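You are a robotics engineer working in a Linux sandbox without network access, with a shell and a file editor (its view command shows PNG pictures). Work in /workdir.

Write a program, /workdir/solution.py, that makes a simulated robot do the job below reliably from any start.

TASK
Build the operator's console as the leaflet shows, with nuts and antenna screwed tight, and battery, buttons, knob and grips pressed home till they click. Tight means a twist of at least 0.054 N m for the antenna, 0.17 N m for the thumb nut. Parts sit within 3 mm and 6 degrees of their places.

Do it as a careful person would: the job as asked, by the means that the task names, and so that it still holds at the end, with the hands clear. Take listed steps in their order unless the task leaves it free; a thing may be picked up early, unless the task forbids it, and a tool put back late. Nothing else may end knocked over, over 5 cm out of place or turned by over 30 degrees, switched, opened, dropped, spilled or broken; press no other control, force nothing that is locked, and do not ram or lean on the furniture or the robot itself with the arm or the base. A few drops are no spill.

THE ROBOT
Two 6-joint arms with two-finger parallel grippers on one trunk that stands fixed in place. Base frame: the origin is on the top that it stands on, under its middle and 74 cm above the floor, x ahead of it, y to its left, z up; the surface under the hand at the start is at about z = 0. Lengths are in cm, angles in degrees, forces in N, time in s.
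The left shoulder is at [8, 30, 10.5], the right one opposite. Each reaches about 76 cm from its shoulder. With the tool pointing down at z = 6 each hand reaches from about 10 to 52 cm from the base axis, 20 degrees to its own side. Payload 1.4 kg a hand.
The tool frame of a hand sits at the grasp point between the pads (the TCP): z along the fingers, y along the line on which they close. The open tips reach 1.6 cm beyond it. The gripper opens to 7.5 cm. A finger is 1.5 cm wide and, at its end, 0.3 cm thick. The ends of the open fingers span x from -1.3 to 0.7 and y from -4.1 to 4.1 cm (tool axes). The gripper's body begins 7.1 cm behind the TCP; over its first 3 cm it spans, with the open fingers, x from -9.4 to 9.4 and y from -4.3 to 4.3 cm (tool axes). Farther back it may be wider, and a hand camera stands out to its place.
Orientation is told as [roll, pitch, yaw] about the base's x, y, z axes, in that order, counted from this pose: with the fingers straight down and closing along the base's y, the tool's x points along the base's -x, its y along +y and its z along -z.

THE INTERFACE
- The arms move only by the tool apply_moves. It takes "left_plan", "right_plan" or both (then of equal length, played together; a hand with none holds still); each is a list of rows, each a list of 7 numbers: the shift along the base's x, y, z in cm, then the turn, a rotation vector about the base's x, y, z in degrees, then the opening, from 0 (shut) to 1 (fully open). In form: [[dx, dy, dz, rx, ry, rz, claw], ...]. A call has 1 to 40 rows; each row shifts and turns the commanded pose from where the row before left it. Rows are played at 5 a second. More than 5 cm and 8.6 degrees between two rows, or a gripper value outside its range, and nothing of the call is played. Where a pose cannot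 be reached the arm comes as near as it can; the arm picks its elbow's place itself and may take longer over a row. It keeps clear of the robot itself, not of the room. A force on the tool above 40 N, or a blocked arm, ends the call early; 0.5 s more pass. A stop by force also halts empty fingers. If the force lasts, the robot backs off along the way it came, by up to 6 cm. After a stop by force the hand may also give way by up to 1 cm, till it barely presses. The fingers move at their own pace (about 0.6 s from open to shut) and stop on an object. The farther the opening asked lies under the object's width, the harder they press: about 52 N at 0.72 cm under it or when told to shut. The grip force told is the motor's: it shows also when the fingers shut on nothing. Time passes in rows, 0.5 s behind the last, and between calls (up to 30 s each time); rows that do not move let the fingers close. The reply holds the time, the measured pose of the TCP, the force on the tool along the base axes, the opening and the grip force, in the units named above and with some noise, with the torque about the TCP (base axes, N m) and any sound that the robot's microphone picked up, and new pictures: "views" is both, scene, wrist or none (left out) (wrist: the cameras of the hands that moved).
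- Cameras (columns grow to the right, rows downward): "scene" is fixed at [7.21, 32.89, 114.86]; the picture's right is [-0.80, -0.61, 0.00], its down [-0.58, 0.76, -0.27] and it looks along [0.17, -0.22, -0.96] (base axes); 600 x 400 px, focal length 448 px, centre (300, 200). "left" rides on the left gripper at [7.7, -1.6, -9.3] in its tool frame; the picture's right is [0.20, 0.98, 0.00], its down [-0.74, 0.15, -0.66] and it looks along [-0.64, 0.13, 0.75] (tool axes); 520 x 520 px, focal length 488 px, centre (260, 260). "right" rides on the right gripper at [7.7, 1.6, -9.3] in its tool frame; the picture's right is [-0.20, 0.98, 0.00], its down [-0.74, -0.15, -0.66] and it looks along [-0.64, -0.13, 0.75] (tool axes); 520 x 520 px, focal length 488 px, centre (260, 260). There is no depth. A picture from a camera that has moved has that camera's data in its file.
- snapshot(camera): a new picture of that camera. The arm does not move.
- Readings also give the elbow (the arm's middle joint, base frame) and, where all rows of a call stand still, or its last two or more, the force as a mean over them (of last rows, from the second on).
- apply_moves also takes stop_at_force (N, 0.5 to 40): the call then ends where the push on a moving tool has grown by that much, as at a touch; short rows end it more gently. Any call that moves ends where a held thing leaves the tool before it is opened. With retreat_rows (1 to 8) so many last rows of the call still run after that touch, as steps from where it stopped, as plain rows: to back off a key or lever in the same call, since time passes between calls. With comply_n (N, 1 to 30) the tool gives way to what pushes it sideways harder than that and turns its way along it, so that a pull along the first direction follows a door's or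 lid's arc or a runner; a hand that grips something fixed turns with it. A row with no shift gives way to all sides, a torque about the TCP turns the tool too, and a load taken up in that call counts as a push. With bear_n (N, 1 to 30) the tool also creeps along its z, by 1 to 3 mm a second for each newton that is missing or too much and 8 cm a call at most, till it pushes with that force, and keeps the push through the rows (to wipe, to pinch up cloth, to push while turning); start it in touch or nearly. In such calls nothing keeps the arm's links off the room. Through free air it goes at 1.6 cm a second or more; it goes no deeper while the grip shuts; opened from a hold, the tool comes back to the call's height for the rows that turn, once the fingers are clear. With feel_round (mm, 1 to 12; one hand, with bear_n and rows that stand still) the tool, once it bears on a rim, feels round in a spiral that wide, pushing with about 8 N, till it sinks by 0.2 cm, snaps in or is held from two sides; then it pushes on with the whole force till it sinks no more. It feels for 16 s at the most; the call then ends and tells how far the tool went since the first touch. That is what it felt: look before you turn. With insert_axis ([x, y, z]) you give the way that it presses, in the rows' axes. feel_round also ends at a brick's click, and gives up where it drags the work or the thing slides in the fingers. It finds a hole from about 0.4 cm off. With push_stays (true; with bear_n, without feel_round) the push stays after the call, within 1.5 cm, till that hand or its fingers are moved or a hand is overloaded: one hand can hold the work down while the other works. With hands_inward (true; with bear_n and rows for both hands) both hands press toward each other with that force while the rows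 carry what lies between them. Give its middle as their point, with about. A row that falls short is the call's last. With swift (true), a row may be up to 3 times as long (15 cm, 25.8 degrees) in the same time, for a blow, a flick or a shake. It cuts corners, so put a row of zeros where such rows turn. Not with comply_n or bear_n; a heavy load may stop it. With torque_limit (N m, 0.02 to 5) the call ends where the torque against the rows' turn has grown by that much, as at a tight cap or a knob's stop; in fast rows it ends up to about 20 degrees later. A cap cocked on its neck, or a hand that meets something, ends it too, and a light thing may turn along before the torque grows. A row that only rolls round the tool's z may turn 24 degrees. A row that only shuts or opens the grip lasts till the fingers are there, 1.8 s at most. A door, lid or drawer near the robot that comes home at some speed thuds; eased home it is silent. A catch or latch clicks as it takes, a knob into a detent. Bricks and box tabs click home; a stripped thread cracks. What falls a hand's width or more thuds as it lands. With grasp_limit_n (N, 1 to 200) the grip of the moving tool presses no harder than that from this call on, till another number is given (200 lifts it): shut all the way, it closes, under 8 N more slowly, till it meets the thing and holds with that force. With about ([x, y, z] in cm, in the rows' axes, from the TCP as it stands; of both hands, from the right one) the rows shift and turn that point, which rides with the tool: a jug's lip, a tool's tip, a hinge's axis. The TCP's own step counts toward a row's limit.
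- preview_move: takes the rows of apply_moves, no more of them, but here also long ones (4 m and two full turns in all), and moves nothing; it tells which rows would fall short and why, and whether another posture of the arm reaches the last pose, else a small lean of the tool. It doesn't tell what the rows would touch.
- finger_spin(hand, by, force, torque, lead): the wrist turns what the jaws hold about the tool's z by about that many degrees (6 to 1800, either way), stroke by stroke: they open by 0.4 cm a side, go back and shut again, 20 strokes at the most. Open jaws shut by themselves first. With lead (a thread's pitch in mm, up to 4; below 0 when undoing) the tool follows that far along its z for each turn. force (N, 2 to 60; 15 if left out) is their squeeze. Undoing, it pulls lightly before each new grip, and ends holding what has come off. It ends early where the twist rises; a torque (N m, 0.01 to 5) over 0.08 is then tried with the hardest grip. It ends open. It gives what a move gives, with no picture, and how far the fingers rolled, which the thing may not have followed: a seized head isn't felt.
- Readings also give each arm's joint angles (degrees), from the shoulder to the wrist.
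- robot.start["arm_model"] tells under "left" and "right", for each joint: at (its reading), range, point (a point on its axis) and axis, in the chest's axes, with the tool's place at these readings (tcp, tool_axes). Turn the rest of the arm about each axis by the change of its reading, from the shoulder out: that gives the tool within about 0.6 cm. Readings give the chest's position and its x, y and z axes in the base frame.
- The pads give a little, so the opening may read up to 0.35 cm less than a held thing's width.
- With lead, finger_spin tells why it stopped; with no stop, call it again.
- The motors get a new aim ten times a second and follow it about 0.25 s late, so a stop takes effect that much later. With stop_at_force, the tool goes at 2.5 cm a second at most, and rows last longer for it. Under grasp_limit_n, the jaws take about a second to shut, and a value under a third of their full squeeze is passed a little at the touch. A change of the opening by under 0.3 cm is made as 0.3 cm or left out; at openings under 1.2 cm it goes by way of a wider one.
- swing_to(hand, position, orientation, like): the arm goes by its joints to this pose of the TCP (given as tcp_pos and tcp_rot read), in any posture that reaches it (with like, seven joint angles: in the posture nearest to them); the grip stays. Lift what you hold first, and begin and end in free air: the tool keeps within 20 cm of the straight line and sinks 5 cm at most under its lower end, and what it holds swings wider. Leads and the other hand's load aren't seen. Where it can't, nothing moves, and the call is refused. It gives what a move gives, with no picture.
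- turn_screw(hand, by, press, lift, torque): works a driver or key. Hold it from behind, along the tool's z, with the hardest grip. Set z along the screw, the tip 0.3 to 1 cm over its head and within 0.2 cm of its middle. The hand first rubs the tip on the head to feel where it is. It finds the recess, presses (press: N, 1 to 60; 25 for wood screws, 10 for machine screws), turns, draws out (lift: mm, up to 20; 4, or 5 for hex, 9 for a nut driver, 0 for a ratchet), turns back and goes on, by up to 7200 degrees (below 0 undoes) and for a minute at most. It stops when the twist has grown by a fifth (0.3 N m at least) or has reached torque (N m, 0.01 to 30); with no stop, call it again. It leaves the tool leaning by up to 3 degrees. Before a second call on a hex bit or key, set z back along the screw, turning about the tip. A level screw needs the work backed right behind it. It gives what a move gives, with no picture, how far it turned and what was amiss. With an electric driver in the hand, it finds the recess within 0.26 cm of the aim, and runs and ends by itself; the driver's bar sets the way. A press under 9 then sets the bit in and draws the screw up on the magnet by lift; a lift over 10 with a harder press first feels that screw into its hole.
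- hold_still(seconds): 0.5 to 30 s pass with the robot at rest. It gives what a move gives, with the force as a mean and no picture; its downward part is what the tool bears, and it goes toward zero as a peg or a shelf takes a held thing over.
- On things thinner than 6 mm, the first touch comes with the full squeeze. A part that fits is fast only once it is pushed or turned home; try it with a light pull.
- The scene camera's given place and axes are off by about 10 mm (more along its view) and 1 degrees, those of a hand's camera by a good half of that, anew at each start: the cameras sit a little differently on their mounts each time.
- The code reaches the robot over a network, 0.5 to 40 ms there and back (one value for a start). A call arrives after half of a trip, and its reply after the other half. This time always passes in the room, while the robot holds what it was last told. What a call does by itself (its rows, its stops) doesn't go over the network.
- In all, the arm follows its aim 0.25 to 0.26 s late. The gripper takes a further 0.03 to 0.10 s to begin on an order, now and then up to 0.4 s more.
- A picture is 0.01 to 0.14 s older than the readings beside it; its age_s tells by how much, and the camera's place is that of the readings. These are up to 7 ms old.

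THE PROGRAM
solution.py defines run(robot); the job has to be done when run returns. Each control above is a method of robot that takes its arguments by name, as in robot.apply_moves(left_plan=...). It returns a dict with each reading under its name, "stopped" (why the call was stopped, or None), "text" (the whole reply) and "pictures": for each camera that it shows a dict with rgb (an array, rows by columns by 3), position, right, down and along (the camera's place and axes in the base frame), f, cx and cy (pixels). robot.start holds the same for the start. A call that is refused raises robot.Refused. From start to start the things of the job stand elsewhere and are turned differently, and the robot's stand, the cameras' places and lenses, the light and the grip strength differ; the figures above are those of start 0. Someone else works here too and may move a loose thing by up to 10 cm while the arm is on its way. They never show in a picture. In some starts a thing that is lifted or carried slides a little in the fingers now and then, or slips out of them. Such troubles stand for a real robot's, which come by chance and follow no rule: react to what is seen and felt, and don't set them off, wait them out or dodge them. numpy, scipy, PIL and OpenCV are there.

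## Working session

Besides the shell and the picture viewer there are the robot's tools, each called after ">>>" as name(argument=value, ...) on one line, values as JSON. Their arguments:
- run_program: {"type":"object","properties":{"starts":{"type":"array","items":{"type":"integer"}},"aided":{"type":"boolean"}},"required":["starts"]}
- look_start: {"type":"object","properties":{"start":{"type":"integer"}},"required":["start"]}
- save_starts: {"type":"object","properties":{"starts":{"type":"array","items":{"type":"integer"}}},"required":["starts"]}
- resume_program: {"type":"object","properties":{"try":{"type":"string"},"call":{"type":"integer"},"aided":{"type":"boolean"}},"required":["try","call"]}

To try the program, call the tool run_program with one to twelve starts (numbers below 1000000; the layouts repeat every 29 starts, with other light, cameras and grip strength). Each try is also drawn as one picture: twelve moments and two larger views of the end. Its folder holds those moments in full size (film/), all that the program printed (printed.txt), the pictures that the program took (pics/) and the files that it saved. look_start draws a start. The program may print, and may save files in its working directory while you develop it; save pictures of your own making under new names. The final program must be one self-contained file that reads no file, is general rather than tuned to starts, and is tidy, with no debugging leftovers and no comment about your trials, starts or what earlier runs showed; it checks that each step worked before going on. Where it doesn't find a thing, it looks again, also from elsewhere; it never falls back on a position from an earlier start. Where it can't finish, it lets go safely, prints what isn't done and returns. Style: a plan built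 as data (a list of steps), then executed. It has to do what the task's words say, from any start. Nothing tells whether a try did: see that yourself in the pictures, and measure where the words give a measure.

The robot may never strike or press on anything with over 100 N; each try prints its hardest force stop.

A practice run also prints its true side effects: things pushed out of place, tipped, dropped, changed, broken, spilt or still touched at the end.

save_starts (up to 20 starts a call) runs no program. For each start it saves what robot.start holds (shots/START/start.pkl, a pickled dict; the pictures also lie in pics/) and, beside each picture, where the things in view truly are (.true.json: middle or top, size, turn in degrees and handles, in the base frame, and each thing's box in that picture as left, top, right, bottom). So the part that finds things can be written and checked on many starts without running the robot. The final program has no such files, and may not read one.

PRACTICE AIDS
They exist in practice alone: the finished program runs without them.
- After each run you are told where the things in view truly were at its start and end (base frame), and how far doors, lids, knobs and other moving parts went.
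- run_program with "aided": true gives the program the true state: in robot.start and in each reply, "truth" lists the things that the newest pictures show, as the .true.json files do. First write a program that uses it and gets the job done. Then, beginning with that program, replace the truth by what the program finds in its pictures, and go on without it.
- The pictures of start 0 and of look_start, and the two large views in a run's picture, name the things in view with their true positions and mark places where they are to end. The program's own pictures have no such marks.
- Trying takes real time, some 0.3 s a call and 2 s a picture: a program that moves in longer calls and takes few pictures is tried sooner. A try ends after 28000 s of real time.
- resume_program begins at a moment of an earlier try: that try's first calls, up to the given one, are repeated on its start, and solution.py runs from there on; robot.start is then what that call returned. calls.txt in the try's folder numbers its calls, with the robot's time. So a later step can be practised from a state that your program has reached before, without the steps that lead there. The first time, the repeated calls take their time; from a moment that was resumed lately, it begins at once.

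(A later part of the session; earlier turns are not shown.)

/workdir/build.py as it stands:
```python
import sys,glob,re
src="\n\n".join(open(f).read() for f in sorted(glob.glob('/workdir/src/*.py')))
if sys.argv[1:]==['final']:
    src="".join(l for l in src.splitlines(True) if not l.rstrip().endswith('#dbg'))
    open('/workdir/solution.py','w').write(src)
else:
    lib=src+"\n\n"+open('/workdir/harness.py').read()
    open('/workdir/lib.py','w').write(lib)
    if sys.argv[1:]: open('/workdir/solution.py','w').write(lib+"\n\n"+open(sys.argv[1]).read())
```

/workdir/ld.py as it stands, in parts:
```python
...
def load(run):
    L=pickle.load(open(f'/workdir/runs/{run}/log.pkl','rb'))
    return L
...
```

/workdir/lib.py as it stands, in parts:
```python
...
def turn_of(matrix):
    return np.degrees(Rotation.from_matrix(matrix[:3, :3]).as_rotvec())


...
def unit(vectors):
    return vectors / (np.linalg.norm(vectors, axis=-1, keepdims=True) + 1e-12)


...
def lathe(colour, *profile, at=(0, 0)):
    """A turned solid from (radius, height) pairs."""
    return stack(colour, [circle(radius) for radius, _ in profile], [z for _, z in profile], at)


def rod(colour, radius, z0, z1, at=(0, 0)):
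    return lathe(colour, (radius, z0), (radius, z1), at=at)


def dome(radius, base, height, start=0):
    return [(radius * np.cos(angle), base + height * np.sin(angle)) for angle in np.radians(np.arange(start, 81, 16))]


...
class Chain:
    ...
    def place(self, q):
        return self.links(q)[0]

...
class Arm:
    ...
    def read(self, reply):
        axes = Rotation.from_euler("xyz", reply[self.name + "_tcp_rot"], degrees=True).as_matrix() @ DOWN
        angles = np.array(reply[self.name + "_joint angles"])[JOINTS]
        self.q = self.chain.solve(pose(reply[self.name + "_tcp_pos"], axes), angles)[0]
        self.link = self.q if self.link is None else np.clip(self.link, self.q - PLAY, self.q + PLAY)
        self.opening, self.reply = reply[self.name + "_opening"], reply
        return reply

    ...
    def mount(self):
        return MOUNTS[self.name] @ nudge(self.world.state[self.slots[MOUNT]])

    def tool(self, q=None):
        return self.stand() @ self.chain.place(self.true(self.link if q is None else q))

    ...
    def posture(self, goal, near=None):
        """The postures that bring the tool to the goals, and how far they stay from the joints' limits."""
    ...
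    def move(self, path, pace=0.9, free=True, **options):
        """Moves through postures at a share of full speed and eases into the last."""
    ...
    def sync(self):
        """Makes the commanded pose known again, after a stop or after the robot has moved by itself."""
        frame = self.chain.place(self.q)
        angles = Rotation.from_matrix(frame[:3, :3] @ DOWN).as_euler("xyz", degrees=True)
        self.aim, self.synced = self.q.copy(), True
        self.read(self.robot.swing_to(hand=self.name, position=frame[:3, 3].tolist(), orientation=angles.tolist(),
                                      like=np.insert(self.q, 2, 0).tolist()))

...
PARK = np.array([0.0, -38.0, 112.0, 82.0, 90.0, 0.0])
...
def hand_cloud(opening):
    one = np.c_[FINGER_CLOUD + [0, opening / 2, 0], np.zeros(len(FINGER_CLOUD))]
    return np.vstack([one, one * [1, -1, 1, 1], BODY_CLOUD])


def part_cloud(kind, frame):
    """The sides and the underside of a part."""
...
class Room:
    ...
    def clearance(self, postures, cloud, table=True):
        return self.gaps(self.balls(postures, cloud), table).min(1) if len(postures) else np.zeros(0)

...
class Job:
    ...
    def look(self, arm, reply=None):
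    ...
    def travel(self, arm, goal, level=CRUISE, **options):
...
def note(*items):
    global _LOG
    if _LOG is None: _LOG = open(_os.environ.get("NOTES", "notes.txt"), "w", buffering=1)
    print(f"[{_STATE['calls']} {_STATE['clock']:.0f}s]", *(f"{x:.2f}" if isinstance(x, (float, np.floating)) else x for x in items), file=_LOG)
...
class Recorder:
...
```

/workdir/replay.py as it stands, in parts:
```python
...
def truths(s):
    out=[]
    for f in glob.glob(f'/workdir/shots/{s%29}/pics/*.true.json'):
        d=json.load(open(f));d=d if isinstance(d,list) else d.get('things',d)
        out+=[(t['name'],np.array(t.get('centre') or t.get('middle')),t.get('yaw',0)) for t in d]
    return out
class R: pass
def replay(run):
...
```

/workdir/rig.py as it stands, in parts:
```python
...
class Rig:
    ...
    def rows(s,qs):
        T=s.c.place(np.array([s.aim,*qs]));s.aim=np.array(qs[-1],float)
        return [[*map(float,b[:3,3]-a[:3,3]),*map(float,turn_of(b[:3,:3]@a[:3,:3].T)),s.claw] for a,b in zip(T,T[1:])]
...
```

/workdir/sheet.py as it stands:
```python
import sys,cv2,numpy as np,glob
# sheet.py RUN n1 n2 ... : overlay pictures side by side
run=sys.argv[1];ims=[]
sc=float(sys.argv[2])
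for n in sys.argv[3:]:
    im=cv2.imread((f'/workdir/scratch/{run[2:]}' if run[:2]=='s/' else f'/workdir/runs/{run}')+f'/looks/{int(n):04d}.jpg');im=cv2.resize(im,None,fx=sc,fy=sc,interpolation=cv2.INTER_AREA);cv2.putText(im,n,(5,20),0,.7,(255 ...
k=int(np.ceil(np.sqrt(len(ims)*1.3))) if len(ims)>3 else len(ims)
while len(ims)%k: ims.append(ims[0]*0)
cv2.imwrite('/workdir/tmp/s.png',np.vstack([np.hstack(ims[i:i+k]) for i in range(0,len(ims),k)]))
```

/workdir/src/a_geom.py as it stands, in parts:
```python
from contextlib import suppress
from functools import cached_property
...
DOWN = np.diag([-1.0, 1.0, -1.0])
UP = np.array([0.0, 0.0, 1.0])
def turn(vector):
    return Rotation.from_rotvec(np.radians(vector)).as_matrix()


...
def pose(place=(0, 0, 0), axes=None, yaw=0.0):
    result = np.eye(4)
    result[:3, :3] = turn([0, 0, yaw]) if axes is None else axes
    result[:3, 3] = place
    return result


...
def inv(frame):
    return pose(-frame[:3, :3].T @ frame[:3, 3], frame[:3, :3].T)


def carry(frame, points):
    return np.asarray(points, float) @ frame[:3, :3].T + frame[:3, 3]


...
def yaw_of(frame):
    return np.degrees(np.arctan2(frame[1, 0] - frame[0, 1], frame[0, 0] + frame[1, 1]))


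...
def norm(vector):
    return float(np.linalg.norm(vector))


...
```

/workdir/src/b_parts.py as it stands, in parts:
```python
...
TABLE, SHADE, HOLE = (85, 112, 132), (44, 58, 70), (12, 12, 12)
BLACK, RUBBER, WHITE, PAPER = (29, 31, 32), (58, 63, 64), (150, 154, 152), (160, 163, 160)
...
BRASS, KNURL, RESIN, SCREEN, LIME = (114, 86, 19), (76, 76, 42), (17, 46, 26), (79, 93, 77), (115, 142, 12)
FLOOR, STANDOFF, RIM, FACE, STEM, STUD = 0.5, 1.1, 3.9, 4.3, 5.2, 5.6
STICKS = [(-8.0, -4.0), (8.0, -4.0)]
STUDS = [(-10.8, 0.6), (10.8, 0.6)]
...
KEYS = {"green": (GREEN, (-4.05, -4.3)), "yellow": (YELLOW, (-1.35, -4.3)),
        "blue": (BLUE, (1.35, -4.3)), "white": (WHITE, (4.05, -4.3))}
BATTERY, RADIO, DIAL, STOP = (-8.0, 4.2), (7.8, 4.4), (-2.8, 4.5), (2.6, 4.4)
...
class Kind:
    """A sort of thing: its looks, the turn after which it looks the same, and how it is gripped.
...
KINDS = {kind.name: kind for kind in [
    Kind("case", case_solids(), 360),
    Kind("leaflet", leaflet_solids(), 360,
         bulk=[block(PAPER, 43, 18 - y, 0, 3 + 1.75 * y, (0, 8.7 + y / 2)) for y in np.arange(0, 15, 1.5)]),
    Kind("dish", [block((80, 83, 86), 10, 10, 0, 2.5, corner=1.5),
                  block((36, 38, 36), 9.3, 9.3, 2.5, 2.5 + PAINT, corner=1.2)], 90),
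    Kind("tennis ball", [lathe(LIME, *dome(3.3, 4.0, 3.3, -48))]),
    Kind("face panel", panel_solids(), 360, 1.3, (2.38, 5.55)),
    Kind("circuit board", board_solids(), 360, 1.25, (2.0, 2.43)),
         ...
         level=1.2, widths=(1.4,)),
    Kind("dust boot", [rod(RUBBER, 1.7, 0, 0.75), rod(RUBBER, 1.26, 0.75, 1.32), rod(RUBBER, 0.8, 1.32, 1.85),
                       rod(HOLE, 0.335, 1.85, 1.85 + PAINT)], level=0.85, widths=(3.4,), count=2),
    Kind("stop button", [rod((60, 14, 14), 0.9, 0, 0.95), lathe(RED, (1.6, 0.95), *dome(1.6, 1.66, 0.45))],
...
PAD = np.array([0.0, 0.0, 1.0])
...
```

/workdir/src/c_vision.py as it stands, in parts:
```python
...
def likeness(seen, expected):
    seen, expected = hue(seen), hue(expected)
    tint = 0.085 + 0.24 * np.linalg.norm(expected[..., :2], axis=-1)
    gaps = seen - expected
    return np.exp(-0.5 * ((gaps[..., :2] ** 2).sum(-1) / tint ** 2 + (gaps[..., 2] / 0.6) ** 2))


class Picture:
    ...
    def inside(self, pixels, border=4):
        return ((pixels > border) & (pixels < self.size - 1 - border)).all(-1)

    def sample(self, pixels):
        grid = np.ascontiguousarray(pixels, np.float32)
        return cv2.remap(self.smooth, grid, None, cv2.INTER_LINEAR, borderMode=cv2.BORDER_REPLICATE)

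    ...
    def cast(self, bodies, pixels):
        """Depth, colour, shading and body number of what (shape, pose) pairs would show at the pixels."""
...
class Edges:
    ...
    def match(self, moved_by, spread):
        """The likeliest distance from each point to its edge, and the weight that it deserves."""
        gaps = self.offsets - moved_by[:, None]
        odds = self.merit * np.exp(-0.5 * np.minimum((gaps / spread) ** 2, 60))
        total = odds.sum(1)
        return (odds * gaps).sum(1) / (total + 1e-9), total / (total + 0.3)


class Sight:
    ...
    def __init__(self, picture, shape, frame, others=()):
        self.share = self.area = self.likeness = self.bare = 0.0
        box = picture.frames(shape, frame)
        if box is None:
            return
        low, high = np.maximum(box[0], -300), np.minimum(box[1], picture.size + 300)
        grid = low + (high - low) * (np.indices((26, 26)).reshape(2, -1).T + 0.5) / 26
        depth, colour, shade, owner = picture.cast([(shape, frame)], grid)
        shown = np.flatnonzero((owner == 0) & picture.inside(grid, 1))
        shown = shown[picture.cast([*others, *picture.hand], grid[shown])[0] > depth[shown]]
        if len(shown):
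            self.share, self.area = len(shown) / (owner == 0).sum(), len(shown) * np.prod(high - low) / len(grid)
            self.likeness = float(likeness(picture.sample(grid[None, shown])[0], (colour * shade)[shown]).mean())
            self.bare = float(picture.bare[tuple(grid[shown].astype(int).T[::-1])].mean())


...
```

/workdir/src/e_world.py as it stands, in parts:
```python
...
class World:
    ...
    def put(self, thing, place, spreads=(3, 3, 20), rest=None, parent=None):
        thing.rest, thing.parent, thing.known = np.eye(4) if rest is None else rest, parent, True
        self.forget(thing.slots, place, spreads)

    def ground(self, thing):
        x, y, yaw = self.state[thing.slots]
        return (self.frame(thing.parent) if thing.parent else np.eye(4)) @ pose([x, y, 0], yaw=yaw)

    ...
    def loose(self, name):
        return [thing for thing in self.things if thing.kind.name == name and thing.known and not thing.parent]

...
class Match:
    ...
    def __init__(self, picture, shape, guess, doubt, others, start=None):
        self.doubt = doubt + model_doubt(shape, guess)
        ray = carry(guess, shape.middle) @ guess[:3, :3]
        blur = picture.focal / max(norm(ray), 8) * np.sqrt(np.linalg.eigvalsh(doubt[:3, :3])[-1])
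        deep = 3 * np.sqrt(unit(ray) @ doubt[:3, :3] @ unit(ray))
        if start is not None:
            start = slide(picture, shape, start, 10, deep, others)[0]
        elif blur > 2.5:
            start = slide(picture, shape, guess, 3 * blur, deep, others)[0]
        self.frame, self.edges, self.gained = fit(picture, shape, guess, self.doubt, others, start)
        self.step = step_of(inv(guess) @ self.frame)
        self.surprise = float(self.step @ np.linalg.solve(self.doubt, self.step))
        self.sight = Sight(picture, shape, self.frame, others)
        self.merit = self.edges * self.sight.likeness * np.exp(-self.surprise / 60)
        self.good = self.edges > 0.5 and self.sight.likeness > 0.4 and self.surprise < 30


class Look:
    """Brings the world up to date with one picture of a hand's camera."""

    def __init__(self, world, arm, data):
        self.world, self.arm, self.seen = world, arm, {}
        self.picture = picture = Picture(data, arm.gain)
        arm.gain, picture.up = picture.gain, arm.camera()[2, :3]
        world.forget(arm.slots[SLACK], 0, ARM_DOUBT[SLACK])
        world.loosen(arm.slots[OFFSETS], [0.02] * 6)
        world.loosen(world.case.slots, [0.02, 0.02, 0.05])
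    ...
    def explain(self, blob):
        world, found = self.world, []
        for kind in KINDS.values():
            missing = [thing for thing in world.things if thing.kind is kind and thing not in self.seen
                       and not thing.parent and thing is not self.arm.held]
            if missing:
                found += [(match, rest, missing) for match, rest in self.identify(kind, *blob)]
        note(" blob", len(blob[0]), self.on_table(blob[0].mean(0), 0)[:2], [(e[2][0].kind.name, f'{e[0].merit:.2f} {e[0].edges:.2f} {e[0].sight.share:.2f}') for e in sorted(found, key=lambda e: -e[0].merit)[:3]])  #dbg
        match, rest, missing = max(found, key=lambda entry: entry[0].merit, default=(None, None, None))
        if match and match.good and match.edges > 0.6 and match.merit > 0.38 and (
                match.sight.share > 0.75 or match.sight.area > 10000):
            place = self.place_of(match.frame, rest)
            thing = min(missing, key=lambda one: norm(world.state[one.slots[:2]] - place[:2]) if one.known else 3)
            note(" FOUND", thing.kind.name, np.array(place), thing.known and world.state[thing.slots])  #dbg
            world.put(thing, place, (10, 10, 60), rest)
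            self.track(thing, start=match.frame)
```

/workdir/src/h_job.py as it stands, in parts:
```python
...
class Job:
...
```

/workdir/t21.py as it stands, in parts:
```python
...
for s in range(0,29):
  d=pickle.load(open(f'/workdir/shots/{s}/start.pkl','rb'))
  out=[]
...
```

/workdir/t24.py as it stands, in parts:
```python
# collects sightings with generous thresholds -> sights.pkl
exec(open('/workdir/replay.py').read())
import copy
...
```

```bash
cd /workdir/scratch && grep -hE "(dish|tennis ball)'" 009_start{0,3,8}/notes.txt | grep blob | awk '$4>9000' | cut -c1-170 | head -20; cd ..; python sheet.py s/009_start28 0.4 4 5 6 7 8 9 10 11 12 13 14 15 16 17 18 19 20 21 2>&1 | tail -1; ls scratch/009_start28/looks
```

```text
[0 0s]  blob 47349 [46.63 35.48] [('face panel', '0.57 0.93 0.52'), ('dial knob', '0.32 1.01 0.89'), ('dish', '0.15 0.26 0.89')]
[0 0s]  blob 11032 [64.63 23.01] [('dust boot', '0.13 0.33 1.00'), ('dish', '0.12 0.46 0.33'), ('case', '0.06 0.24 0.31')]
[0 0s]  blob 29489 [ 49.49 -28.3 ] [('tennis ball', '0.42 0.55 1.00'), ('dish', '0.13 0.46 1.00'), ('radio module', '0.11 0.39 1.00')]
[5 0s]  blob 15343 [-2.43  0.48] [('dish', '0.10 0.23 0.68'), ('dish', '0.09 0.21 0.73'), ('dish', '0.09 0.20 0.69')]
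[6 0s]  blob 27374 [59.6   0.23] [('leaflet', '0.61 0.94 0.09'), ('dish', '0.14 0.44 0.44'), ('dish', '0.10 0.38 0.73')]
[14 0s]  blob 16634 [-0.41  0.26] [('dish', '0.08 0.24 0.42'), ('dish', '0.08 0.20 0.77'), ('dish', '0.05 0.14 0.74')]
[16 0s]  blob 22947 [ 48.42 -28.48] [('tennis ball', '0.63 0.84 1.00'), ('dish', '0.21 0.73 1.00'), ('dish', '0.05 0.21 1.00')]
[16 0s]  blob 12189 [ 48.25 -28.45] [('dish', '0.32 0.71 0.63'), ('dish', '0.09 0.23 0.61'), ('dish', '0.09 0.20 0.61')]
[17 0s]  blob 9988 [ 46.63 -27.78] [('dish', '0.36 0.65 0.46'), ('face panel', '0.18 0.45 0.13'), ('dish', '0.13 0.27 0.44')]
[21 0s]  blob 10955 [ 48.57 -30.3 ] [('dish', '0.21 0.55 0.50'), ('joystick module', '0.09 0.31 0.79'), ('dish', '0.07 0.20 0.48')]
[0 0s]  blob 43661 [55.04 26.98] [('face panel', '0.71 0.93 0.69'), ('face panel', '0.27 0.39 0.67'), ('dish', '0.17 0.33 1.00')]
[0 0s]  blob 80916 [ 54.98 -32.42] [('dish', '0.10 0.32 1.00'), ('dish', '0.10 0.24 1.00'), ('dish', '0.06 0.15 1.00')]
[4 0s]  blob 25471 [31.15 -3.22] [('case', '0.59 0.81 0.22'), ('case', '0.29 0.49 0.26'), ('dish', '0.25 0.56 0.49')]
[14 0s]  blob 20539 [61.85 -5.09] [('dish', '0.05 0.26 0.19'), ('dish', '0.04 0.30 0.50'), ('leaflet', '0.03 0.08 0.11')]
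[15 0s]  blob 35601 [ 61.68 -24.1 ] [('leaflet', '0.59 0.96 0.11'), ('dish', '0.11 0.41 0.60'), ('dish', '0.06 0.25 0.61')]
[20 0s]  blob 14542 [ 54.72 -52.31] [('tennis ball', '0.54 0.73 0.44'), ('dish', '0.21 0.62 0.64'), ('radio module', '0.06 0.32 1.00')]
[21 0s]  blob 20150 [ 54.34 -54.  ] [('dish', '0.21 0.72 0.79'), ('tennis ball', '0.15 0.30 0.74'), ('yellow button', '0.04 0.16 1.00')]
[0 0s]  blob 92585 [45.04 28.06] [('face panel', '0.70 0.91 0.71'), ('face panel', '0.21 0.30 0.67'), ('dish', '0.18 0.28 0.99')]
[0 0s]  blob 15667 [ 62.93 -38.68] [('tennis ball', '0.13 0.23 0.99'), ('dish', '0.11 0.33 0.93'), ('dish', '0.10 0.32 0.92')]
[6 0s]  blob 25452 [60.23  1.97] [('leaflet', '0.24 0.61 0.09'), ('dish', '0.22 0.54 0.36'), ('dish', '0.13 0.35 0.48')]

0000.jpg
0004.jpg
0005.jpg
0006.jpg
0007.jpg
0008.jpg
0009.jpg
0010.jpg
0011.jpg
0012.jpg
0013.jpg
0014.jpg
0016.jpg
0017.jpg
0018.jpg
0019.jpg
0020.jpg
0021.jpg
```

```bash
cd /workdir && export OMP_NUM_THREADS=1 && python - <<'E'
p='src/b_parts.py';s=open(p).read()
i=s.index('    Kind("dish"');j=s.index('    Kind("face panel"')
s=s[:i]+'''    Kind("ball in its dish", [lathe(LIME, *dome(3.3, 4.0, 3.3, -48))],
         bulk=[rod(BLACK, 7.4, 0, 2.7), rod(LIME, 3.7, 0, 7.7)]),
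'''+s[j:]
open(p,'w').write(s)
p='src/c_vision.py';s=open(p).read()
s=s.replace("self.likeness = self.bare = 0.0","self.likeness = self.bare = self.alone = 0.0")
s=s.replace("low, high = np.maximum(box[0], -300), np.minimum(box[1], picture.size + 300)","low, high = np.maximum(box[0] - 5, -300), np.minimum(box[1] + 5, picture.size + 300)")
s=s.replace('''        shown = np.flatnonzero((owner == 0) & picture.inside(grid, 1))
        shown = shown[picture.cast([*others, *picture.hand], grid[shown])[0] > depth[shown]]
        if len(shown):
            self.share, self.area = len(shown) / (owner == 0).sum(), len(shown) * np.prod(high - low) / len(grid)
            self.likeness = float(likeness(picture.sample(grid[None, shown])[0], (colour * shade)[shown]).mean())
            self.bare = float(picture.bare[tuple(grid[shown].astype(int).T[::-1])].mean())
''','''        free = picture.inside(grid, 1) & (picture.cast([*others, *picture.hand], grid)[0] >= depth)
        shown, beside = free & (owner == 0), free & (owner < 0)
        if shown.any():
            bare = picture.bare[tuple(np.clip(grid, 0, picture.size - 1).astype(int).T[::-1])]
            self.share, self.area = shown.sum() / (owner == 0).sum(), shown.mean() * np.prod(high - low)
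            self.likeness = float(likeness(picture.sample(grid[None, shown])[0], (colour * shade)[shown]).mean())
            self.bare, self.alone = bare[shown].mean(), bare[beside].sum() / max(beside.sum(), 1)
''')
open(p,'w').write(s)
p='src/e_world.py';s=open(p).read()
s=s.replace('''        if match and match.good and match.edges > 0.6 and match.merit > 0.38 and (
                match.sight.share > 0.75 or match.sight.area > 10000):
''','''        if match and match.convinces(missing[0].kind):
''')
s=s.replace('''self.surprise < 30


class Look''','''self.surprise < 30

    def convinces(self, kind):
        """Whether the fit is good enough for a thing that was not expected there."""
        if not self.good or self.merit < 0.38:
            return False
        if kind.shape.size > 10:
            return self.sight.area > (10000 if kind.period else 3000)
        return self.edges > 0.58 and self.sight.share > 0.7 and self.sight.alone > 0.4


class Look''')
open(p,'w').write(s)
E
python build.py; python sheet.py s/009_start28 0.33 4 5 6 7 8 9 10 11 12 13 14 16 17 18 19 20 21
```

```text
(no output)
```

View /workdir/tmp/s.png

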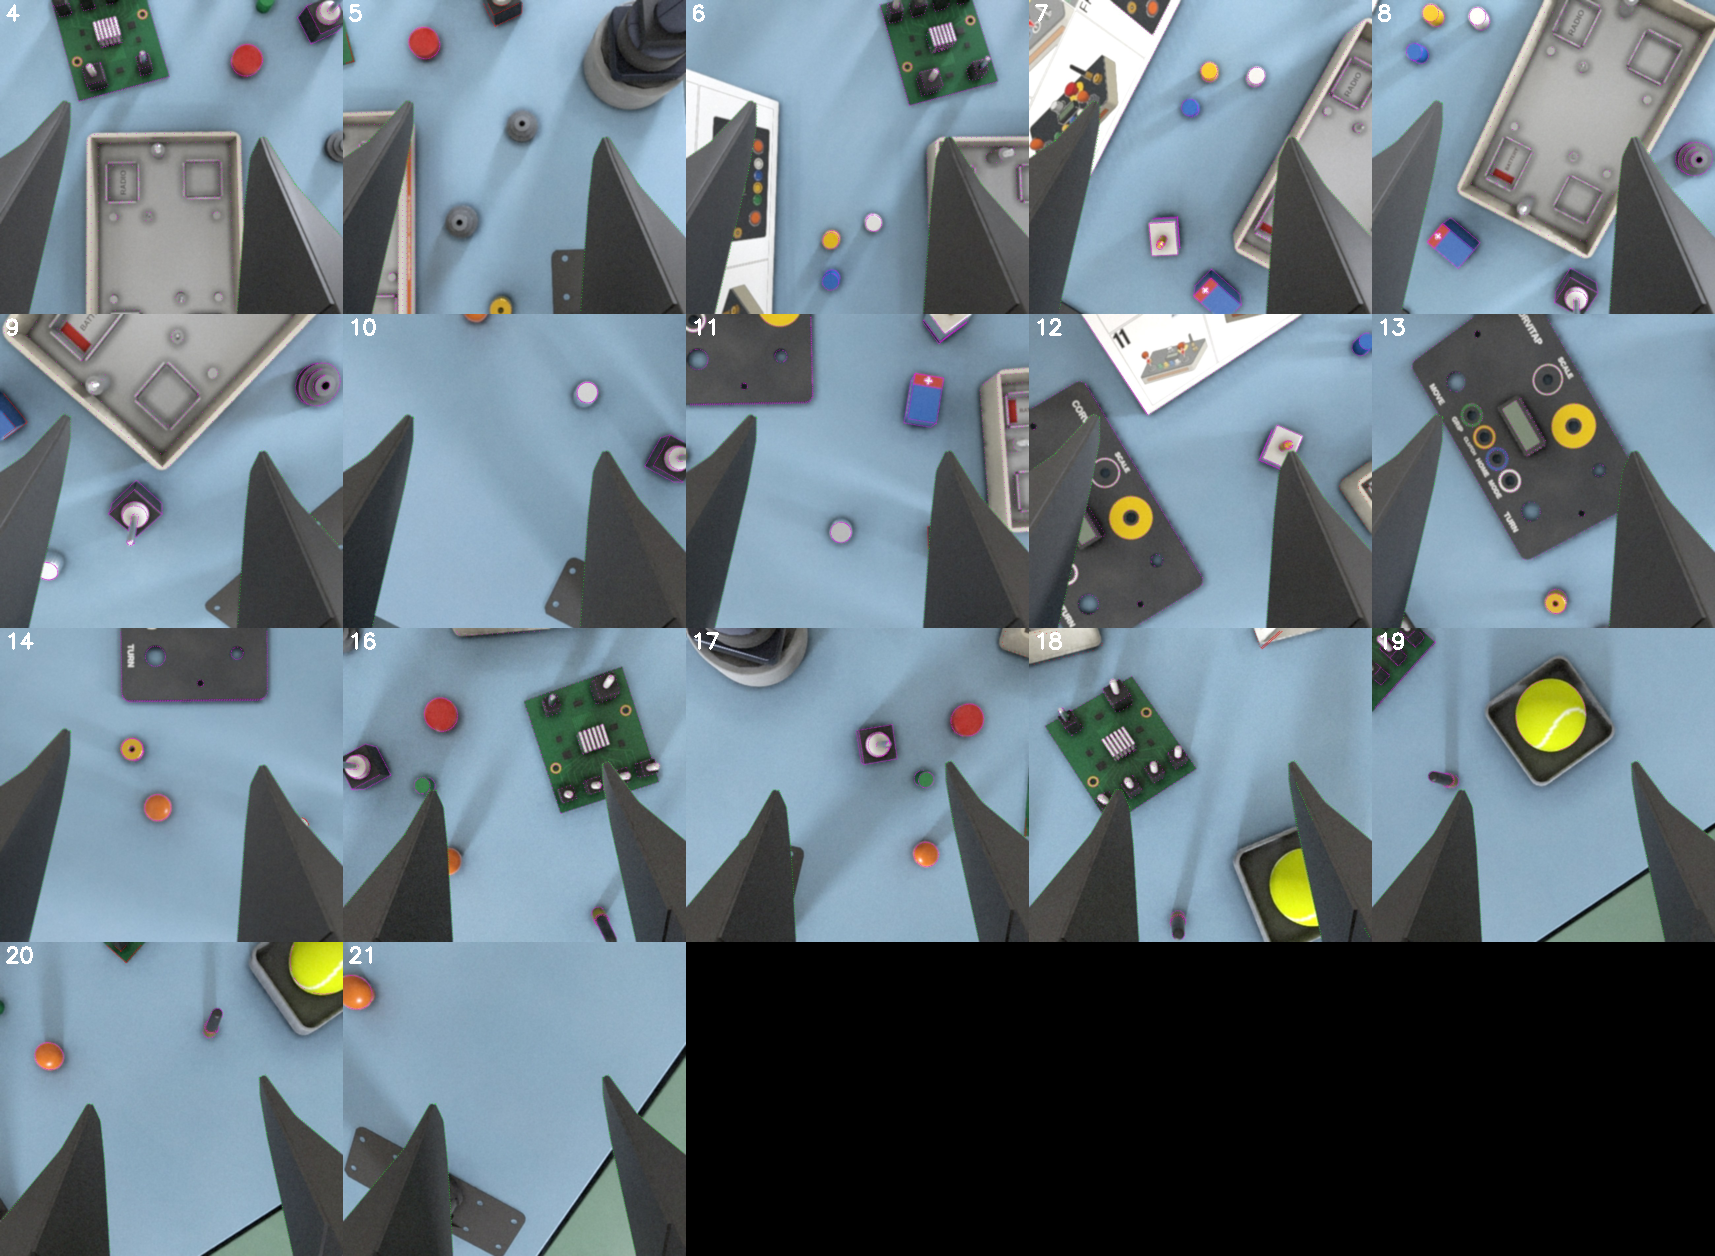

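```bash
cd /workdir && export OMP_NUM_THREADS=1 && python - <<'E'
p='src/b_parts.py';s=open(p).read()
s=s.replace('''[rod(RUBBER, 1.7, 0, 0.75), rod(RUBBER, 1.26, 0.75, 1.32), rod(RUBBER, 0.8, 1.32, 1.85),
                       rod(HOLE,''','''[rod((44, 48, 51), 1.7, 0, 0.75), rod((55, 59, 62), 1.26, 0.75, 1.32),
                       rod((70, 74, 76), 0.8, 1.32, 1.85), rod(HOLE,''')
open(p,'w').write(s)
E
python build.py; python t26.py | grep -E "boot|nut|antenna"
```

```text
antenna          15 edges [0.75 0.76 0.86] like [0.51 0.51 0.57] 
dust boot        24 edges [0.52 0.56 0.76] like [0.75 0.8  0.85] 
thumb nut        29 edges [0.78 0.8  0.86] like [0.6  0.63 0.7 ] [1.56 1.57 1.57 1.63 1.64 1.64]
{'case': -0.08, 'radio module': 0.07, 'thumb nut': 0.08, 'battery': -0.06, 'joystick module': -0.16, 'blue button': -0.01, 'dust boot': 0.23, 'white button': 0.15, 'dial knob': 0.06, 'yellow button': -0.1, 'ball grip': -0.13, 'face panel': -0.04, 'circuit board': -0.07, 'antenna': -0.07, 'green button': -0.02, 'stop button': -0.12}
('antenna', (29, 31, 32), 'side') [33. 38. 42.]
('antenna', (29, 31, 32), 'top') [24. 24. 25.]
('antenna', (76, 76, 42), 'side') [71. 73. 44.]
('antenna', (76, 76, 42), 'top') [49. 50. 39.]
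('dust boot', (12, 12, 12), 'top') [8. 9. 8.]
('dust boot', (44, 48, 51), 'side') [46. 56. 63.]
('dust boot', (44, 48, 51), 'top') [46. 50. 53.]
('dust boot', (55, 59, 62), 'side') [59. 63. 67.]
('dust boot', (55, 59, 62), 'top') [51. 54. 57.]
('dust boot', (70, 74, 76), 'top') [69. 73. 76.]
('thumb nut', (12, 12, 12), 'top') [30. 24.  5.]
('thumb nut', (76, 76, 42), 'side') [75. 78. 50.]
('thumb nut', (114, 86, 19), 'top') [115.  87.  19.]
```

```bash
cd /workdir && export OMP_NUM_THREADS=1 && git init -q 2>/dev/null; mv src/h_job.py src/i_job.py && python - <<'E'
p='src/a_geom.py';s=open(p).read()
s=s.replace("from contextlib","from collections import namedtuple\nfrom contextlib")
open(p,'w').write(s)
p='src/e_world.py';s=open(p).read()
s=s.replace("return (self.frame(thing.parent) if thing.parent","return (self.ground(thing.parent) if thing.parent")
open(p,'w').write(s)
E
cat > src/h_plan.py <<'E'
# ----------------------------------------------------------------------------------------------
# The plan, in the leaflet's order
# ----------------------------------------------------------------------------------------------

# A part goes onto a base at a place in the console; its underside first meets that at entry and ends at seat.
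Step = namedtuple("Step", "part base place entry seat action")

PLAN = [
    *[Step("joystick module", "case", at, 1.42, FLOOR, "lay") for at in STICKS],
    Step("radio module", "case", RADIO, 1.42, FLOOR, "lay"),
    Step("battery", "case", BATTERY, 1.42, FLOOR, "press"),
    Step("circuit board", "case", (0, 0), 2.4, STANDOFF, "lay"),
    Step("face panel", "case", (0, 0), STUD, RIM, "lay"),
    *[Step("thumb nut", "case", at, STUD, FACE, "screw") for at in STUDS],
    Step("antenna", "radio module", RADIO, 5.1, FACE, "screw"),
    *[Step(name + " button", "circuit board", at, STEM, FACE, "press") for name, (_, at) in KEYS.items()],
    Step("stop button", "circuit board", STOP, STEM, FACE, "press"),
    Step("dial knob", "circuit board", DIAL, STEM, FACE, "press"),
    *[Step("dust boot", "joystick module", at, STICK, FACE, "lay") for at in STICKS],
    *[Step("ball grip", "joystick module", at, STICK, 6.3, "press") for at in STICKS],
]


# ----------------------------------------------------------------------------------------------
# Choosing a hand and a grip, and a place to set a part down where no single grip will do
# ----------------------------------------------------------------------------------------------

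LEANS = np.array([0, 8, -8, 16, -16, 25, -25, 35, -35, 45])
LEAN_COST = {"lay": 0.08, "press": 0.25, "screw": 1e3}
RELAY_COST = 9.0
Grip = namedtuple("Grip", "arm tool width")


def grips_of(kind):
    """Poses of the tool on a part, and the part's width there, as (like turns, unlike turns, leans) arrays."""
    yaws = np.arange(0, 360, 90 if kind.period else 15).reshape(-1, max(kind.period // 90, 1))
    tools = np.array([pose(UP * kind.level, turn([0, 0, yaw]) @ turn([0, -lean, 0]) @ DOWN) @ pose(-PAD)
                      for yaw in yaws.ravel() for lean in LEANS]).reshape(*yaws.shape, len(LEANS), 4, 4)
    widths = np.array(kind.widths)[yaws // 90 % len(kind.widths)]
    return tools, np.broadcast_to(widths[..., None], tools.shape[:3])


def rate(room, tools, openings, rise):
    """The costs of working at these poses of the tool, coming straight down from rise above them."""
    arm, flat = room.arm, tools.reshape(-1, 4, 4)
    openings, costs = np.broadcast_to(openings, tools.shape[:-2]).ravel(), np.full(len(flat), np.inf)
    postures, margins = arm.posture(flat)
    usable = np.flatnonzero(margins > 3)
    if len(usable):
        raised, spare = arm.posture(pose(UP * rise) @ flat[usable], postures[usable])
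        margins[usable] = np.minimum(margins[usable], spare)
        usable = np.flatnonzero(margins > 3)
    for opening in np.unique(openings[usable]):
        chosen = usable[openings[usable] == opening]
        balls = room.balls(postures[chosen], hand_cloud(opening))
        gaps = np.min([room.gaps(balls + [0, 0, height, 0], table=False).min(1) for height in (0, 1.5, 4)], axis=0)
        sight = np.degrees(np.arccos(-(flat[chosen] @ arm.mount())[:, 2, 2]))
        cost = 25 / margins[chosen] + 8 * (1 - gaps).clip(0) ** 2 + (sight - 45).clip(0) / 5
        costs[chosen] = np.where((gaps > 0.12) & ((balls[..., 2] - balls[..., 3]).min(1) > 0.1), cost, np.inf)
    return costs.reshape(tools.shape[:-2])


class Planner:
    """The cheapest way for a loose thing to a seat: its cost, the grip and, if it needs one, a relay on the table."""

    def __init__(self, rooms, thing, seat, step):
        self.rooms, self.thing, kind = rooms, thing, thing.kind
        self.tools, self.widths = grips_of(kind)
        self.picks = self.on_table(rooms[0].arm.world.frame(thing))
        rise = max(step.entry - step.seat + 1, 3.2 if kind.name == "face panel" else 0)
        self.drops = np.array([rate(room, seat @ self.tools, self.widths + 0.8, rise) for room in rooms]).min(1)
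        self.drops += LEAN_COST[step.action] * np.abs(LEANS)
        self.cost, self.grip = self.pair(self.picks, self.drops)
        self.relay = None
        if self.cost > self.drops.min() + RELAY_COST + 3:
            self.seek_relay()

    def on_table(self, frame):
        return np.array([rate(room, frame @ self.tools, self.widths + 2, 1.5) for room in self.rooms])

    def pair(self, picks, drops):
        totals = picks + drops[:, None] + 0.03 * np.abs(LEANS)
        best = np.unravel_index(totals.argmin(), totals.shape)
        return totals[best], Grip(self.rooms[best[0]].arm, self.tools[best[1:]], self.widths[best[1:]])

    def free_places(self):
        """Free places on the table, those first that suit the hand that gives and the hand that takes."""
        kind, room = self.thing.kind, self.rooms[0]
        frames = np.array([pose([x, y, 0], yaw=yaw) for x in range(13, 50, 2) for y in range(-48, 49, 2)
                           for yaw in range(0, kind.period or 1, 30)])
        spots = frames[:, :2, 3]
        hands = [self.rooms[costs.reshape(2, -1).min(1).argmin()].arm for costs in (self.picks, self.drops)]
        strain = sum((np.abs(np.linalg.norm(spots - arm.chain.pivots[0, :2], axis=1) - 33) / 6) ** 2 for arm in hands)
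        strain += np.linalg.norm(spots - room.arm.world.frame(self.thing)[:2, 3], axis=1) / 20
        cloud = part_cloud(kind, np.eye(4))
        cloud = cloud[cloud[:, 2] < 0.5][::2 if kind.shape.size > 10 else 1, :3]
        chosen = []
        for frame in frames[strain.argsort()]:
            if all(norm(frame[:2, 3] - other[:2, 3]) > 3.5 or abs(yaw_of(inv(frame) @ other)) > 20 for other in chosen):
                gap = room.gaps(np.c_[carry(frame, cloud), np.zeros(len(cloud))], table=False).min()
                if gap > (1.2 if kind.shape.size > 10 else 2.4):
                    chosen.append(frame)
                    yield frame

    def seek_relay(self):
        if not np.isfinite(self.picks.min() + self.drops.min()):
            return
        for count, frame in zip(range(60), self.free_places()):
            there = self.on_table(frame)
            first, grip = self.pair(self.picks, there.min(1))
            cost = first + self.pair(there, self.drops)[0] + RELAY_COST - 4
            if cost < self.cost:
                self.cost, self.grip, self.relay = cost, grip, frame
            if self.cost < self.picks.min() + self.drops.min() + RELAY_COST + 0.3 * count:
                return
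E
sed -i 's/^FLOOR, STANDOFF, RIM, FACE, STEM, STUD = .*/FLOOR, STANDOFF, RIM, FACE, STEM, STUD, STICK = 0.5, 1.1, 3.9, 4.3, 5.2, 5.6, 7.7/' src/b_parts.py
cat > t27.py <<'E'
exec(open('/workdir/replay.py').read())
cases=pickle.load(open('/workdir/tmp/cases.pkl','rb'))
for s in map(int,sys.argv[1:]):
    r=R();r.start=pickle.load(open(f'/workdir/shots/{s}/start.pkl','rb'));job=Job(r);w=job.world
    c=cases[s];w.put(w.case,c);job.wall=c[1]+58;w.put(w.things[1],(c[0]+24.5,c[1],-90))
    for n,p,y in truths(s):
        ts=[t for t in w.things if t.kind.name==n]
        if any(t.known and norm(w.state[t.slots[:2]]-p[:2])<1 for t in ts): continue
        t=next((t for t in ts if not t.known),None)
        if t: w.put(t,(*p[:2],y))
    out=[];t0=_tm.process_time();rng=np.random.default_rng(s)
    for st in PLAN:
        seat=w.frame(w.case)@pose([*st.place,st.seat]);txt=''
        if not w.loose(st.part):
            t=next(t for t in w.things if t.kind.name==st.part and not t.known);w.put(t,(20,[-12,12][s%2],0));txt='?'
        for k in range(3):
            P=min((Planner([job.room(a,t) for a in job.arms],t,seat,st) for t in w.loose(st.part)),key=lambda p:p.cost)
            lean=np.degrees(np.arcsin(-(P.grip.tool[:3,0])[2]))
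            txt+=f'{P.grip.arm.name[0]}{lean:.0f}'+(f'({P.cost:.0f})' if P.cost>12+8*(P.relay is not None) else '')
            if P.relay is None: break
            txt+='>';w.put(P.thing,(*P.relay[:2,3],yaw_of(P.relay)))
        w.put(P.thing,(*st.place,0),rest=pose(UP*st.seat),parent=w.case);out.append(st.part[:2]+':'+txt.replace('-0','0'))
    print(s,f'{c[0]:.0f},{c[1]:.0f}',*out,f'{_tm.process_time()-t0:.0f}s',flush=True)
E
python build.py; cd scratch; python ../t27.py 0 1 & python ../t27.py 3 28; wait
```

```text
3 33,-14 jo:r0 jo:l0>r0 ra:r0 ba:l-35>r0 ci:r0 fa:l25(13) th:r0 th:r0 an:r0 gr:?r0 ye:r0 bl:r0 wh:r0 st:?r0 di:?r0 du:r0 du:r-8 ba:r0 ba:l0>r0 6s
0 31,8 jo:l8 jo:r0 ra:r0 ba:l8 ci:r8 fa:l0 th:l0 th:l0 an:r0 gr:r0 ye:l-35>l0 bl:l25(26)>l0 wh:?l0 st:?l0 di:?l0 du:l0 du:r0 ba:l0 ba:r0 7s
28 32,19 jo:l0 jo:?l8 ra:l0 ba:l0 ci:l-8 fa:l-8 th:l0 th:l0(inf) an:r0>l0 gr:l0 ye:l0 bl:l0 wh:l0 st:?l0 di:?l0 du:l0 du:l0 ba:l0 ba:r-8 5s
1 29,-13 jo:r0 jo:r-25(13) ra:r0 ba:l0 ci:r0 fa:l16 th:r0 th:l0>r0 an:r0 gr:r-16(12) ye:l0 bl:r0 wh:?r0 st:?r0 di:?r0 du:r0 du:r-35(22) ba:r0 ba:l0(inf) 5s
```

```bash
cd /workdir/scratch && export OMP_NUM_THREADS=1 && cat > ../t28.py <<'E'
exec(open('/workdir/replay.py').read())
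r=R();r.start=pickle.load(open(f'/workdir/shots/1/start.pkl','rb'));job=Job(r);w=job.world;job.wall=70
kind=KINDS['thumb nut'];tools,wd=grips_of(kind)
for xy in((14.9,25.7),(14.3,26.8),(13.5,30),(3,17.3)):
  for a in job.arms:
    room=job.room(a);T=(pose([*xy,0])@tools).reshape(-1,4,4);q,m=a.posture(T);ok=np.flatnonzero(m>3)
    if not len(ok): print(xy,a.name,'unreachable',m.max());continue
    b=room.balls(q[ok],hand_cloud(4.2));g=np.min([room.gaps(b+[0,0,h,0],False) for h in(0,1.5,4)],0);k=g.min(1).argmax()
    print(xy,a.name,len(ok),'best gap',g[k].min().round(2),'lean',LEANS[ok[k]%10],'q',q[ok[k]].round(),'ball',b[k][g[k].argmin()],'low',(b[k][:,2]-b[k][:,3]).min().round(2),rate(room,T,4.2,1.5).min())
E
python ../t28.py
```

```text
(14.9, 25.7) left 164 best gap 1.12 lean -35 q [ 28.  15. 130.  70.  91.  -1.] ball [13.15 26.71 13.33  0.8 ] low 0.36 1.717524257201589
(14.9, 25.7) right 13 best gap -4.29 lean 45 q [ 76.  40.  82.  15.  70. -21.] ball [18.51 26.52 13.49  0.8 ] low 0.12 inf
(14.3, 26.8) left 157 best gap 0.04 lean -35 q [ 17.  14. 133.  69.  89.   2.] ball [12.67 28.51 13.33  0.8 ] low 0.36 inf
(14.3, 26.8) right 10 best gap -4.29 lean 45 q [ 77.  43.  78.  17.  71. -20.] ball [14.34 26.66 13.49  0.8 ] low 0.12 inf
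(13.5, 30) left 155 best gap -1.32 lean -35 q [ -0.  11. 136.  68.  90.  -0.] ball [11.48 30.   13.33  0.8 ] low 0.36 inf
(13.5, 30) right 4 best gap -6.85 lean 45 q [ 79.  50.  65.  22.  72. -19.] ball [16.63 27.98 14.55  2.3 ] low 0.12 inf
(3, 17.3) left 164 best gap 0.29 lean -16 q [ 86.  -3. 137.  60.  83.  25.] ball [ 3.25 24.27 12.    0.8 ] low 0.41 5.088105271779393
(3, 17.3) right 29 best gap -0.31 lean -35 q [ 78.  36.  95.  36.  56. 111.] ball [ 3.39 19.81  0.95  0.  ] low 0.36 inf
```

```bash
cd /workdir && cat > x_base.py <<'E'
def run(robot):
    job=Job(Recorder(robot));w=job.world;job.wall=70;L,Rr=job.arms
    for arm in job.arms: job.look(arm,robot.start)
    job.travel(L,PARK)
    def ask(arm,T):
        cur=arm.chain.place(arm.aim);rows=[]
        up=pose(UP*12)@T
        for a,b in((cur,up),(up,T)): rows.append([*map(float,b[:3,3]-a[:3,3]),*map(float,turn_of(b[:3,:3]@a[:3,:3].T)),.56])
        return robot.preview_move(**{arm.name+'_plan':rows})['text']
    for xy in((16,30),(14.5,30),(13.5,30),(14.3,26.8),(11,19)):
        for yaw,lean in((0,0),(90,0),(-90,0),(0,-16),(0,-25),(0,-35)):
            b=np.degrees(np.arctan2(xy[1]-30,xy[0]-6.5))
            T=pose([*xy,1.1],turn([0,0,yaw+b])@turn([0,-lean,0])@DOWN)@pose(-PAD)
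            q,m=L.posture(T);g=job.room(L).clearance(q[None],hand_cloud(4.2),False)[0]
            note(xy,yaw,lean,q.round(),f'{g:.1f}',ask(L,T)[:330])
    for spot,dist in(((10,22,5),30),((14,24,8),26)):
        eye=np.array(spot)+unit(np.array([.5,-.8,.55]))*dist;z=unit(np.array(spot)-eye);x=unit(np.cross(z,UP));C=pose(eye,np.c_[x,np.cross(z,x),z])
        q,m=Rr.posture(C@inv(Rr.mount()));note(q,m)
        if m>3:
            if not Rr.synced: Rr.sync()
            job.look(Rr,Rr.move([q],views='both'))
E
python build.py x_base.py
```

```text
(no output)
```

>>> run_program(starts=[1])

```text
start 1: the program ran to its end; ended at 8 s after 32 calls; force stops 0; side effects: none; picture: runs/010_start1/film.png
truly, at the start (base frame, cm): circuit board middle [33.3, -39.6, 2.1], turned -67.0 degrees; face panel middle [44.3, 20.6, 1.0], turned -85.0 degrees; radio module middle [43.6, -11.7, 2.3], turned -140.0 degrees; joystick module middle [31.0, 15.0, 3.6], turned 50.0 degrees; dust boot middle [14.8, -17.2, 1.0], turned -149.0 degrees; joystick module middle [12.3, -10.6, 3.6], turned -162.0 degrees; dust boot middle [50.7, -18.8, 1.0], turned 156.0 degrees; battery middle [19.3, 14.8, 1.2], turned 48.0 degrees; antenna middle [50.6, -42.2, 3.1], turned -110.0 degrees; ball grip middle [14.3, 26.8, 1.4], turned -102.0 degrees; thumb nut middle [32.1, 30.8, 0.8], turned -39.0 degrees; ball grip middle [35.3, -56.2, 1.4], turned 130.0 degrees; thumb nut middle [12.5, -48.7, 0.8], turned -42.0 degrees; green button middle [51.7, -61.2, 0.7], turned -153.0 degrees; yellow button middle [31.0, 20.3, 0.7], turned 178.0 degrees; blue button middle [19.6, -43.3, 0.7], turned -123.0 degrees
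truly, at the end (base frame, cm): circuit board middle [33.3, -39.6, 2.1], turned -67.0 degrees; face panel middle [44.3, 20.6, 1.0], turned -85.0 degrees; radio module middle [43.6, -11.7, 2.3], turned -140.0 degrees; joystick module middle [31.0, 15.0, 3.6], turned 50.0 degrees; dust boot middle [14.8, -17.2, 1.0], turned -149.0 degrees; joystick module middle [12.3, -10.6, 3.6], turned -162.0 degrees; dust boot middle [50.7, -18.8, 1.0], turned 156.0 degrees; battery middle [19.3, 14.8, 1.2], turned 48.0 degrees; antenna middle [50.6, -42.2, 3.1], turned -110.0 degrees; ball grip middle [14.3, 26.8, 1.4], turned -102.0 degrees; thumb nut middle [32.1, 30.8, 0.8], turned -39.0 degrees; ball grip middle [35.3, -56.2, 1.4], turned 130.0 degrees; thumb nut middle [12.5, -48.7, 0.8], turned -42.0 degrees; green button middle [51.7, -61.2, 0.7], turned -153.0 degrees; yellow button middle [31.0, 20.3, 0.7], turned 178.0 degrees; blue button middle [19.6, -43.3, 0.7], turned -123.0 degrees
```

```bash
cd /workdir && grep -vE "blob|track|FOUND|LOOK|fingers|TEXT" runs/010_start1/notes.txt | tr '\n' ' ' | sed 's/ \[\([0-9]* [0-9]*s\)\]/\n/g' | cut -c1-260 | awk 'NR<4 || NR%1==0' | sed 's/  */ /g' | cut -c1-200
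```

```text
[2 8s] (16, 30) 0 0 [ -0. -26. 148. 58. 90. -0.] -5.5 left hand would fall short: row 2 (row 2: the arm would meet the robot's body; short by 8.4 cm and 0.0 degrees; no clear posture reaches the last 
 (16, 30) 90 0 [-24. -36. 153. 63. 90. 66.] -0.7 left hand would fall short: row 1, 2 (row 1: joint 4 at its end (1 is at the shoulder); short by 1.6 cm and 25.0 degrees; no clear posture reaches the 
 (16, 30) -90 0 [ 24. -36. 153. 63. 90. -66.] -0.7 left hand would fall short: row 1, 2 (row 1: joint 4 at its end (1 is at the shoulder); short by 1.6 cm and 25.0 degrees; no clear posture reaches th
 (16, 30) 0 -16 [ -0. -6. 140. 62. 90. -0.] -2.7 left hand would fall short: row 1, 2 (row 1: joint 4 at its end (1 is at the shoulder); short by 3.6 cm and 22.0 degrees; no clear posture reaches the 
 (16, 30) 0 -25 [ -0. 5. 135. 66. 90. -0.] -0.9 left hand would fall short: row 1, 2 (row 1: joint 4 at its end (1 is at the shoulder); short by 4.1 cm and 33.0 degrees; no clear posture reaches the l
 (16, 30) 0 -35 [ -0. 16. 130. 70. 90. -0.] 1.2 left hand would fall short: row 1, 2 (row 1: joint 4 at its end (1 is at the shoulder); short by 4.5 cm and 44.0 degrees; another posture of the arm rea
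 (14.5, 30) 0 0 [ -0. -30. 150. 60. 90. -0.] -5.7 left hand would fall short: row 2 (row 2: the arm would meet the robot's body; short by 9.8 cm and 0.0 degrees; no clear posture reaches the last pose
 (14.5, 30) 90 0 [-27. -41. 154. 66. 90. 63.] -2.1 left hand would fall short: row 1, 2 (row 1: joint 4 at its end (1 is at the shoulder); short by 2.9 cm and 40.0 degrees; no clear posture reaches th
 (14.5, 30) -90 0 [ 27. -41. 154. 66. 90. -63.] -2.1 left hand would fall short: row 1, 2 (row 1: joint 4 at its end (1 is at the shoulder); short by 2.4 cm and 33.0 degrees; no clear posture reaches 
 (14.5, 30) 0 -16 [ -0. -9. 143. 63. 90. -0.] -4.2 left hand would fall short: row 1, 2 (row 1: joint 4 at its end (1 is at the shoulder); short by 4.4 cm and 25.0 degrees; no clear posture reaches th
 (14.5, 30) 0 -25 [ -0. 2. 138. 65. 90. -0.] -2.4 left hand would fall short: row 1, 2 (row 1: joint 4 at its end (1 is at the shoulder); short by 5.0 cm and 36.0 degrees; no clear posture reaches the
 (14.5, 30) 0 -35 [ -0. 13. 133. 69. 90. -0.] -0.3 left hand would fall short: row 1, 2 (row 1: joint 4 at its end (1 is at the shoulder); short by 5.3 cm and 46.0 degrees; no clear posture reaches th
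 (13.5, 30) 0 0 [ -0. -33. 152. 62. 90. -0.] -5.9 left hand would fall short: row 1, 2 (row 1: joint 4 at its end (1 is at the shoulder); short by 2.6 cm and 8.0 degrees; no clear posture reaches the 
 (13.5, 30) 90 0 [-30. -44. 155. 69. 90. 60.] -3.1 left hand would fall short: row 1, 2 (row 1: joint 4 at its end (1 is at the shoulder); short by 3.4 cm and 42.0 degrees; no clear posture reaches th
 (13.5, 30) -90 0 [ 30. -44. 155. 69. 90. -60.] -3.1 left hand would fall short: row 1, 2 (row 1: joint 4 at its end (1 is at the shoulder); short by 3.4 cm and 40.0 degrees; no clear posture reaches 
 (13.5, 30) 0 -16 [ -0. -12. 145. 63. 90. -0.] -4.7 left hand would fall short: row 1, 2 (row 1: joint 4 at its end (1 is at the shoulder); short by 5.1 cm and 26.0 degrees; no clear posture reaches t
 (13.5, 30) 0 -25 [ -0. -1. 141. 65. 90. -0.] -3.4 left hand would fall short: row 1, 2 (row 1: joint 4 at its end (1 is at the shoulder); short by 5.5 cm and 36.0 degrees; no clear posture reaches th
 (13.5, 30) 0 -35 [ -0. 11. 136. 68. 90. -0.] -1.3 left hand would fall short: row 1, 2 (row 1: joint 4 at its end (1 is at the shoulder); short by 5.9 cm and 46.0 degrees; no clear posture reaches th
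 (14.3, 26.8) 0 0 [ 21. -29. 150. 59. 90. -1.] -6.0 left hand would fall short: row 2 (row 2: the arm would meet the robot's body; short by 9.7 cm and 0.0 degrees; no clear posture reaches the last po
 (14.3, 26.8) 90 0 [ -5. -39. 154. 65. 90. 63.] -1.7 left hand would fall short: row 1, 2 (row 1: joint 4 at its end (1 is at the shoulder); short by 3.5 cm and 32.0 degrees; no clear posture reaches 
 (14.3, 26.8) -90 0 [ 48. -40. 154. 66. 90. -65.] -1.7 left hand would fall short: row 1, 2 (row 1: joint 4 at its end (1 is at the shoulder); short by 2.7 cm and 39.0 degrees; no clear posture reache
 (14.3, 26.8) 0 -16 [ 22. -8. 142. 62. 90. -1.] -3.8 left hand would fall short: row 1, 2 (row 1: joint 4 at its end (1 is at the shoulder); short by 5.2 cm and 29.0 degrees; no clear posture reaches 
 (14.3, 26.8) 0 -25 [ 22. 2. 138. 65. 90. -0.] -2.0 left hand would fall short: row 1, 2 (row 1: joint 4 at its end (1 is at the shoulder); short by 5.6 cm and 38.0 degrees; no clear posture reaches t
 (14.3, 26.8) 0 -35 [ 22. 14. 133. 69. 90. -0.] 0.1 left hand would fall short: row 1, 2 (row 1: joint 4 at its end (1 is at the shoulder); short by 6.3 cm and 49.0 degrees; another posture of the arm
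 (11, 19) 0 0 [ 66. -20. 145. 55. 90. -2.] -3.1 left hand would fall short: row 2 (row 2: the arm would meet the robot's body; short by 6.5 cm and 0.0 degrees; no clear posture reaches the last pose f
 (11, 19) 90 0 [ 46. -30. 150. 60. 90. 68.] -0.6 left hand would fall short: row 1, 2 (row 1: joint 4 at its end (1 is at the shoulder); short by 8.7 cm and 19.0 degrees; no clear posture reaches the 
 (11, 19) -90 0 [ 86. -31. 151. 60. 90. -72.] -1.0 left hand would fall short: row 2 (row 2: the arm would meet the robot's body; short by 5.3 cm and 0.0 degrees; no clear posture reaches the last pos
 (11, 19) 0 -16 [ 66. -1. 136. 62. 90. -1.] -0.3 left hand would fall short: row 1, 2 (row 1: joint 4 at its end (1 is at the shoulder); short by 10.6 cm and 54.0 degrees; no clear posture reaches the
 (11, 19) 0 -25 [ 67. 9. 130. 66. 90. -1.] 0.5 left hand would fall short: row 1 (row 1: joint 4 at its end (1 is at the shoulder); short by 11.6 cm and 61.0 degrees; another posture of the arm reache
 (11, 19) 0 -35 [ 67. 19. 125. 72. 91. -1.] 0.5 left hand would fall short: row 1, 2 (row 1: joint 4 at its end (1 is at the shoulder); short by 12.5 cm and 71.0 degrees; another posture of the arm re
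 [ 50.99 48.51 99.45 91.04 -22.14 17.94] -24.136178204979075
 [ 53.08 56.92 79.92 104.6 -23.93 15.24] -25.929060067914122 
```

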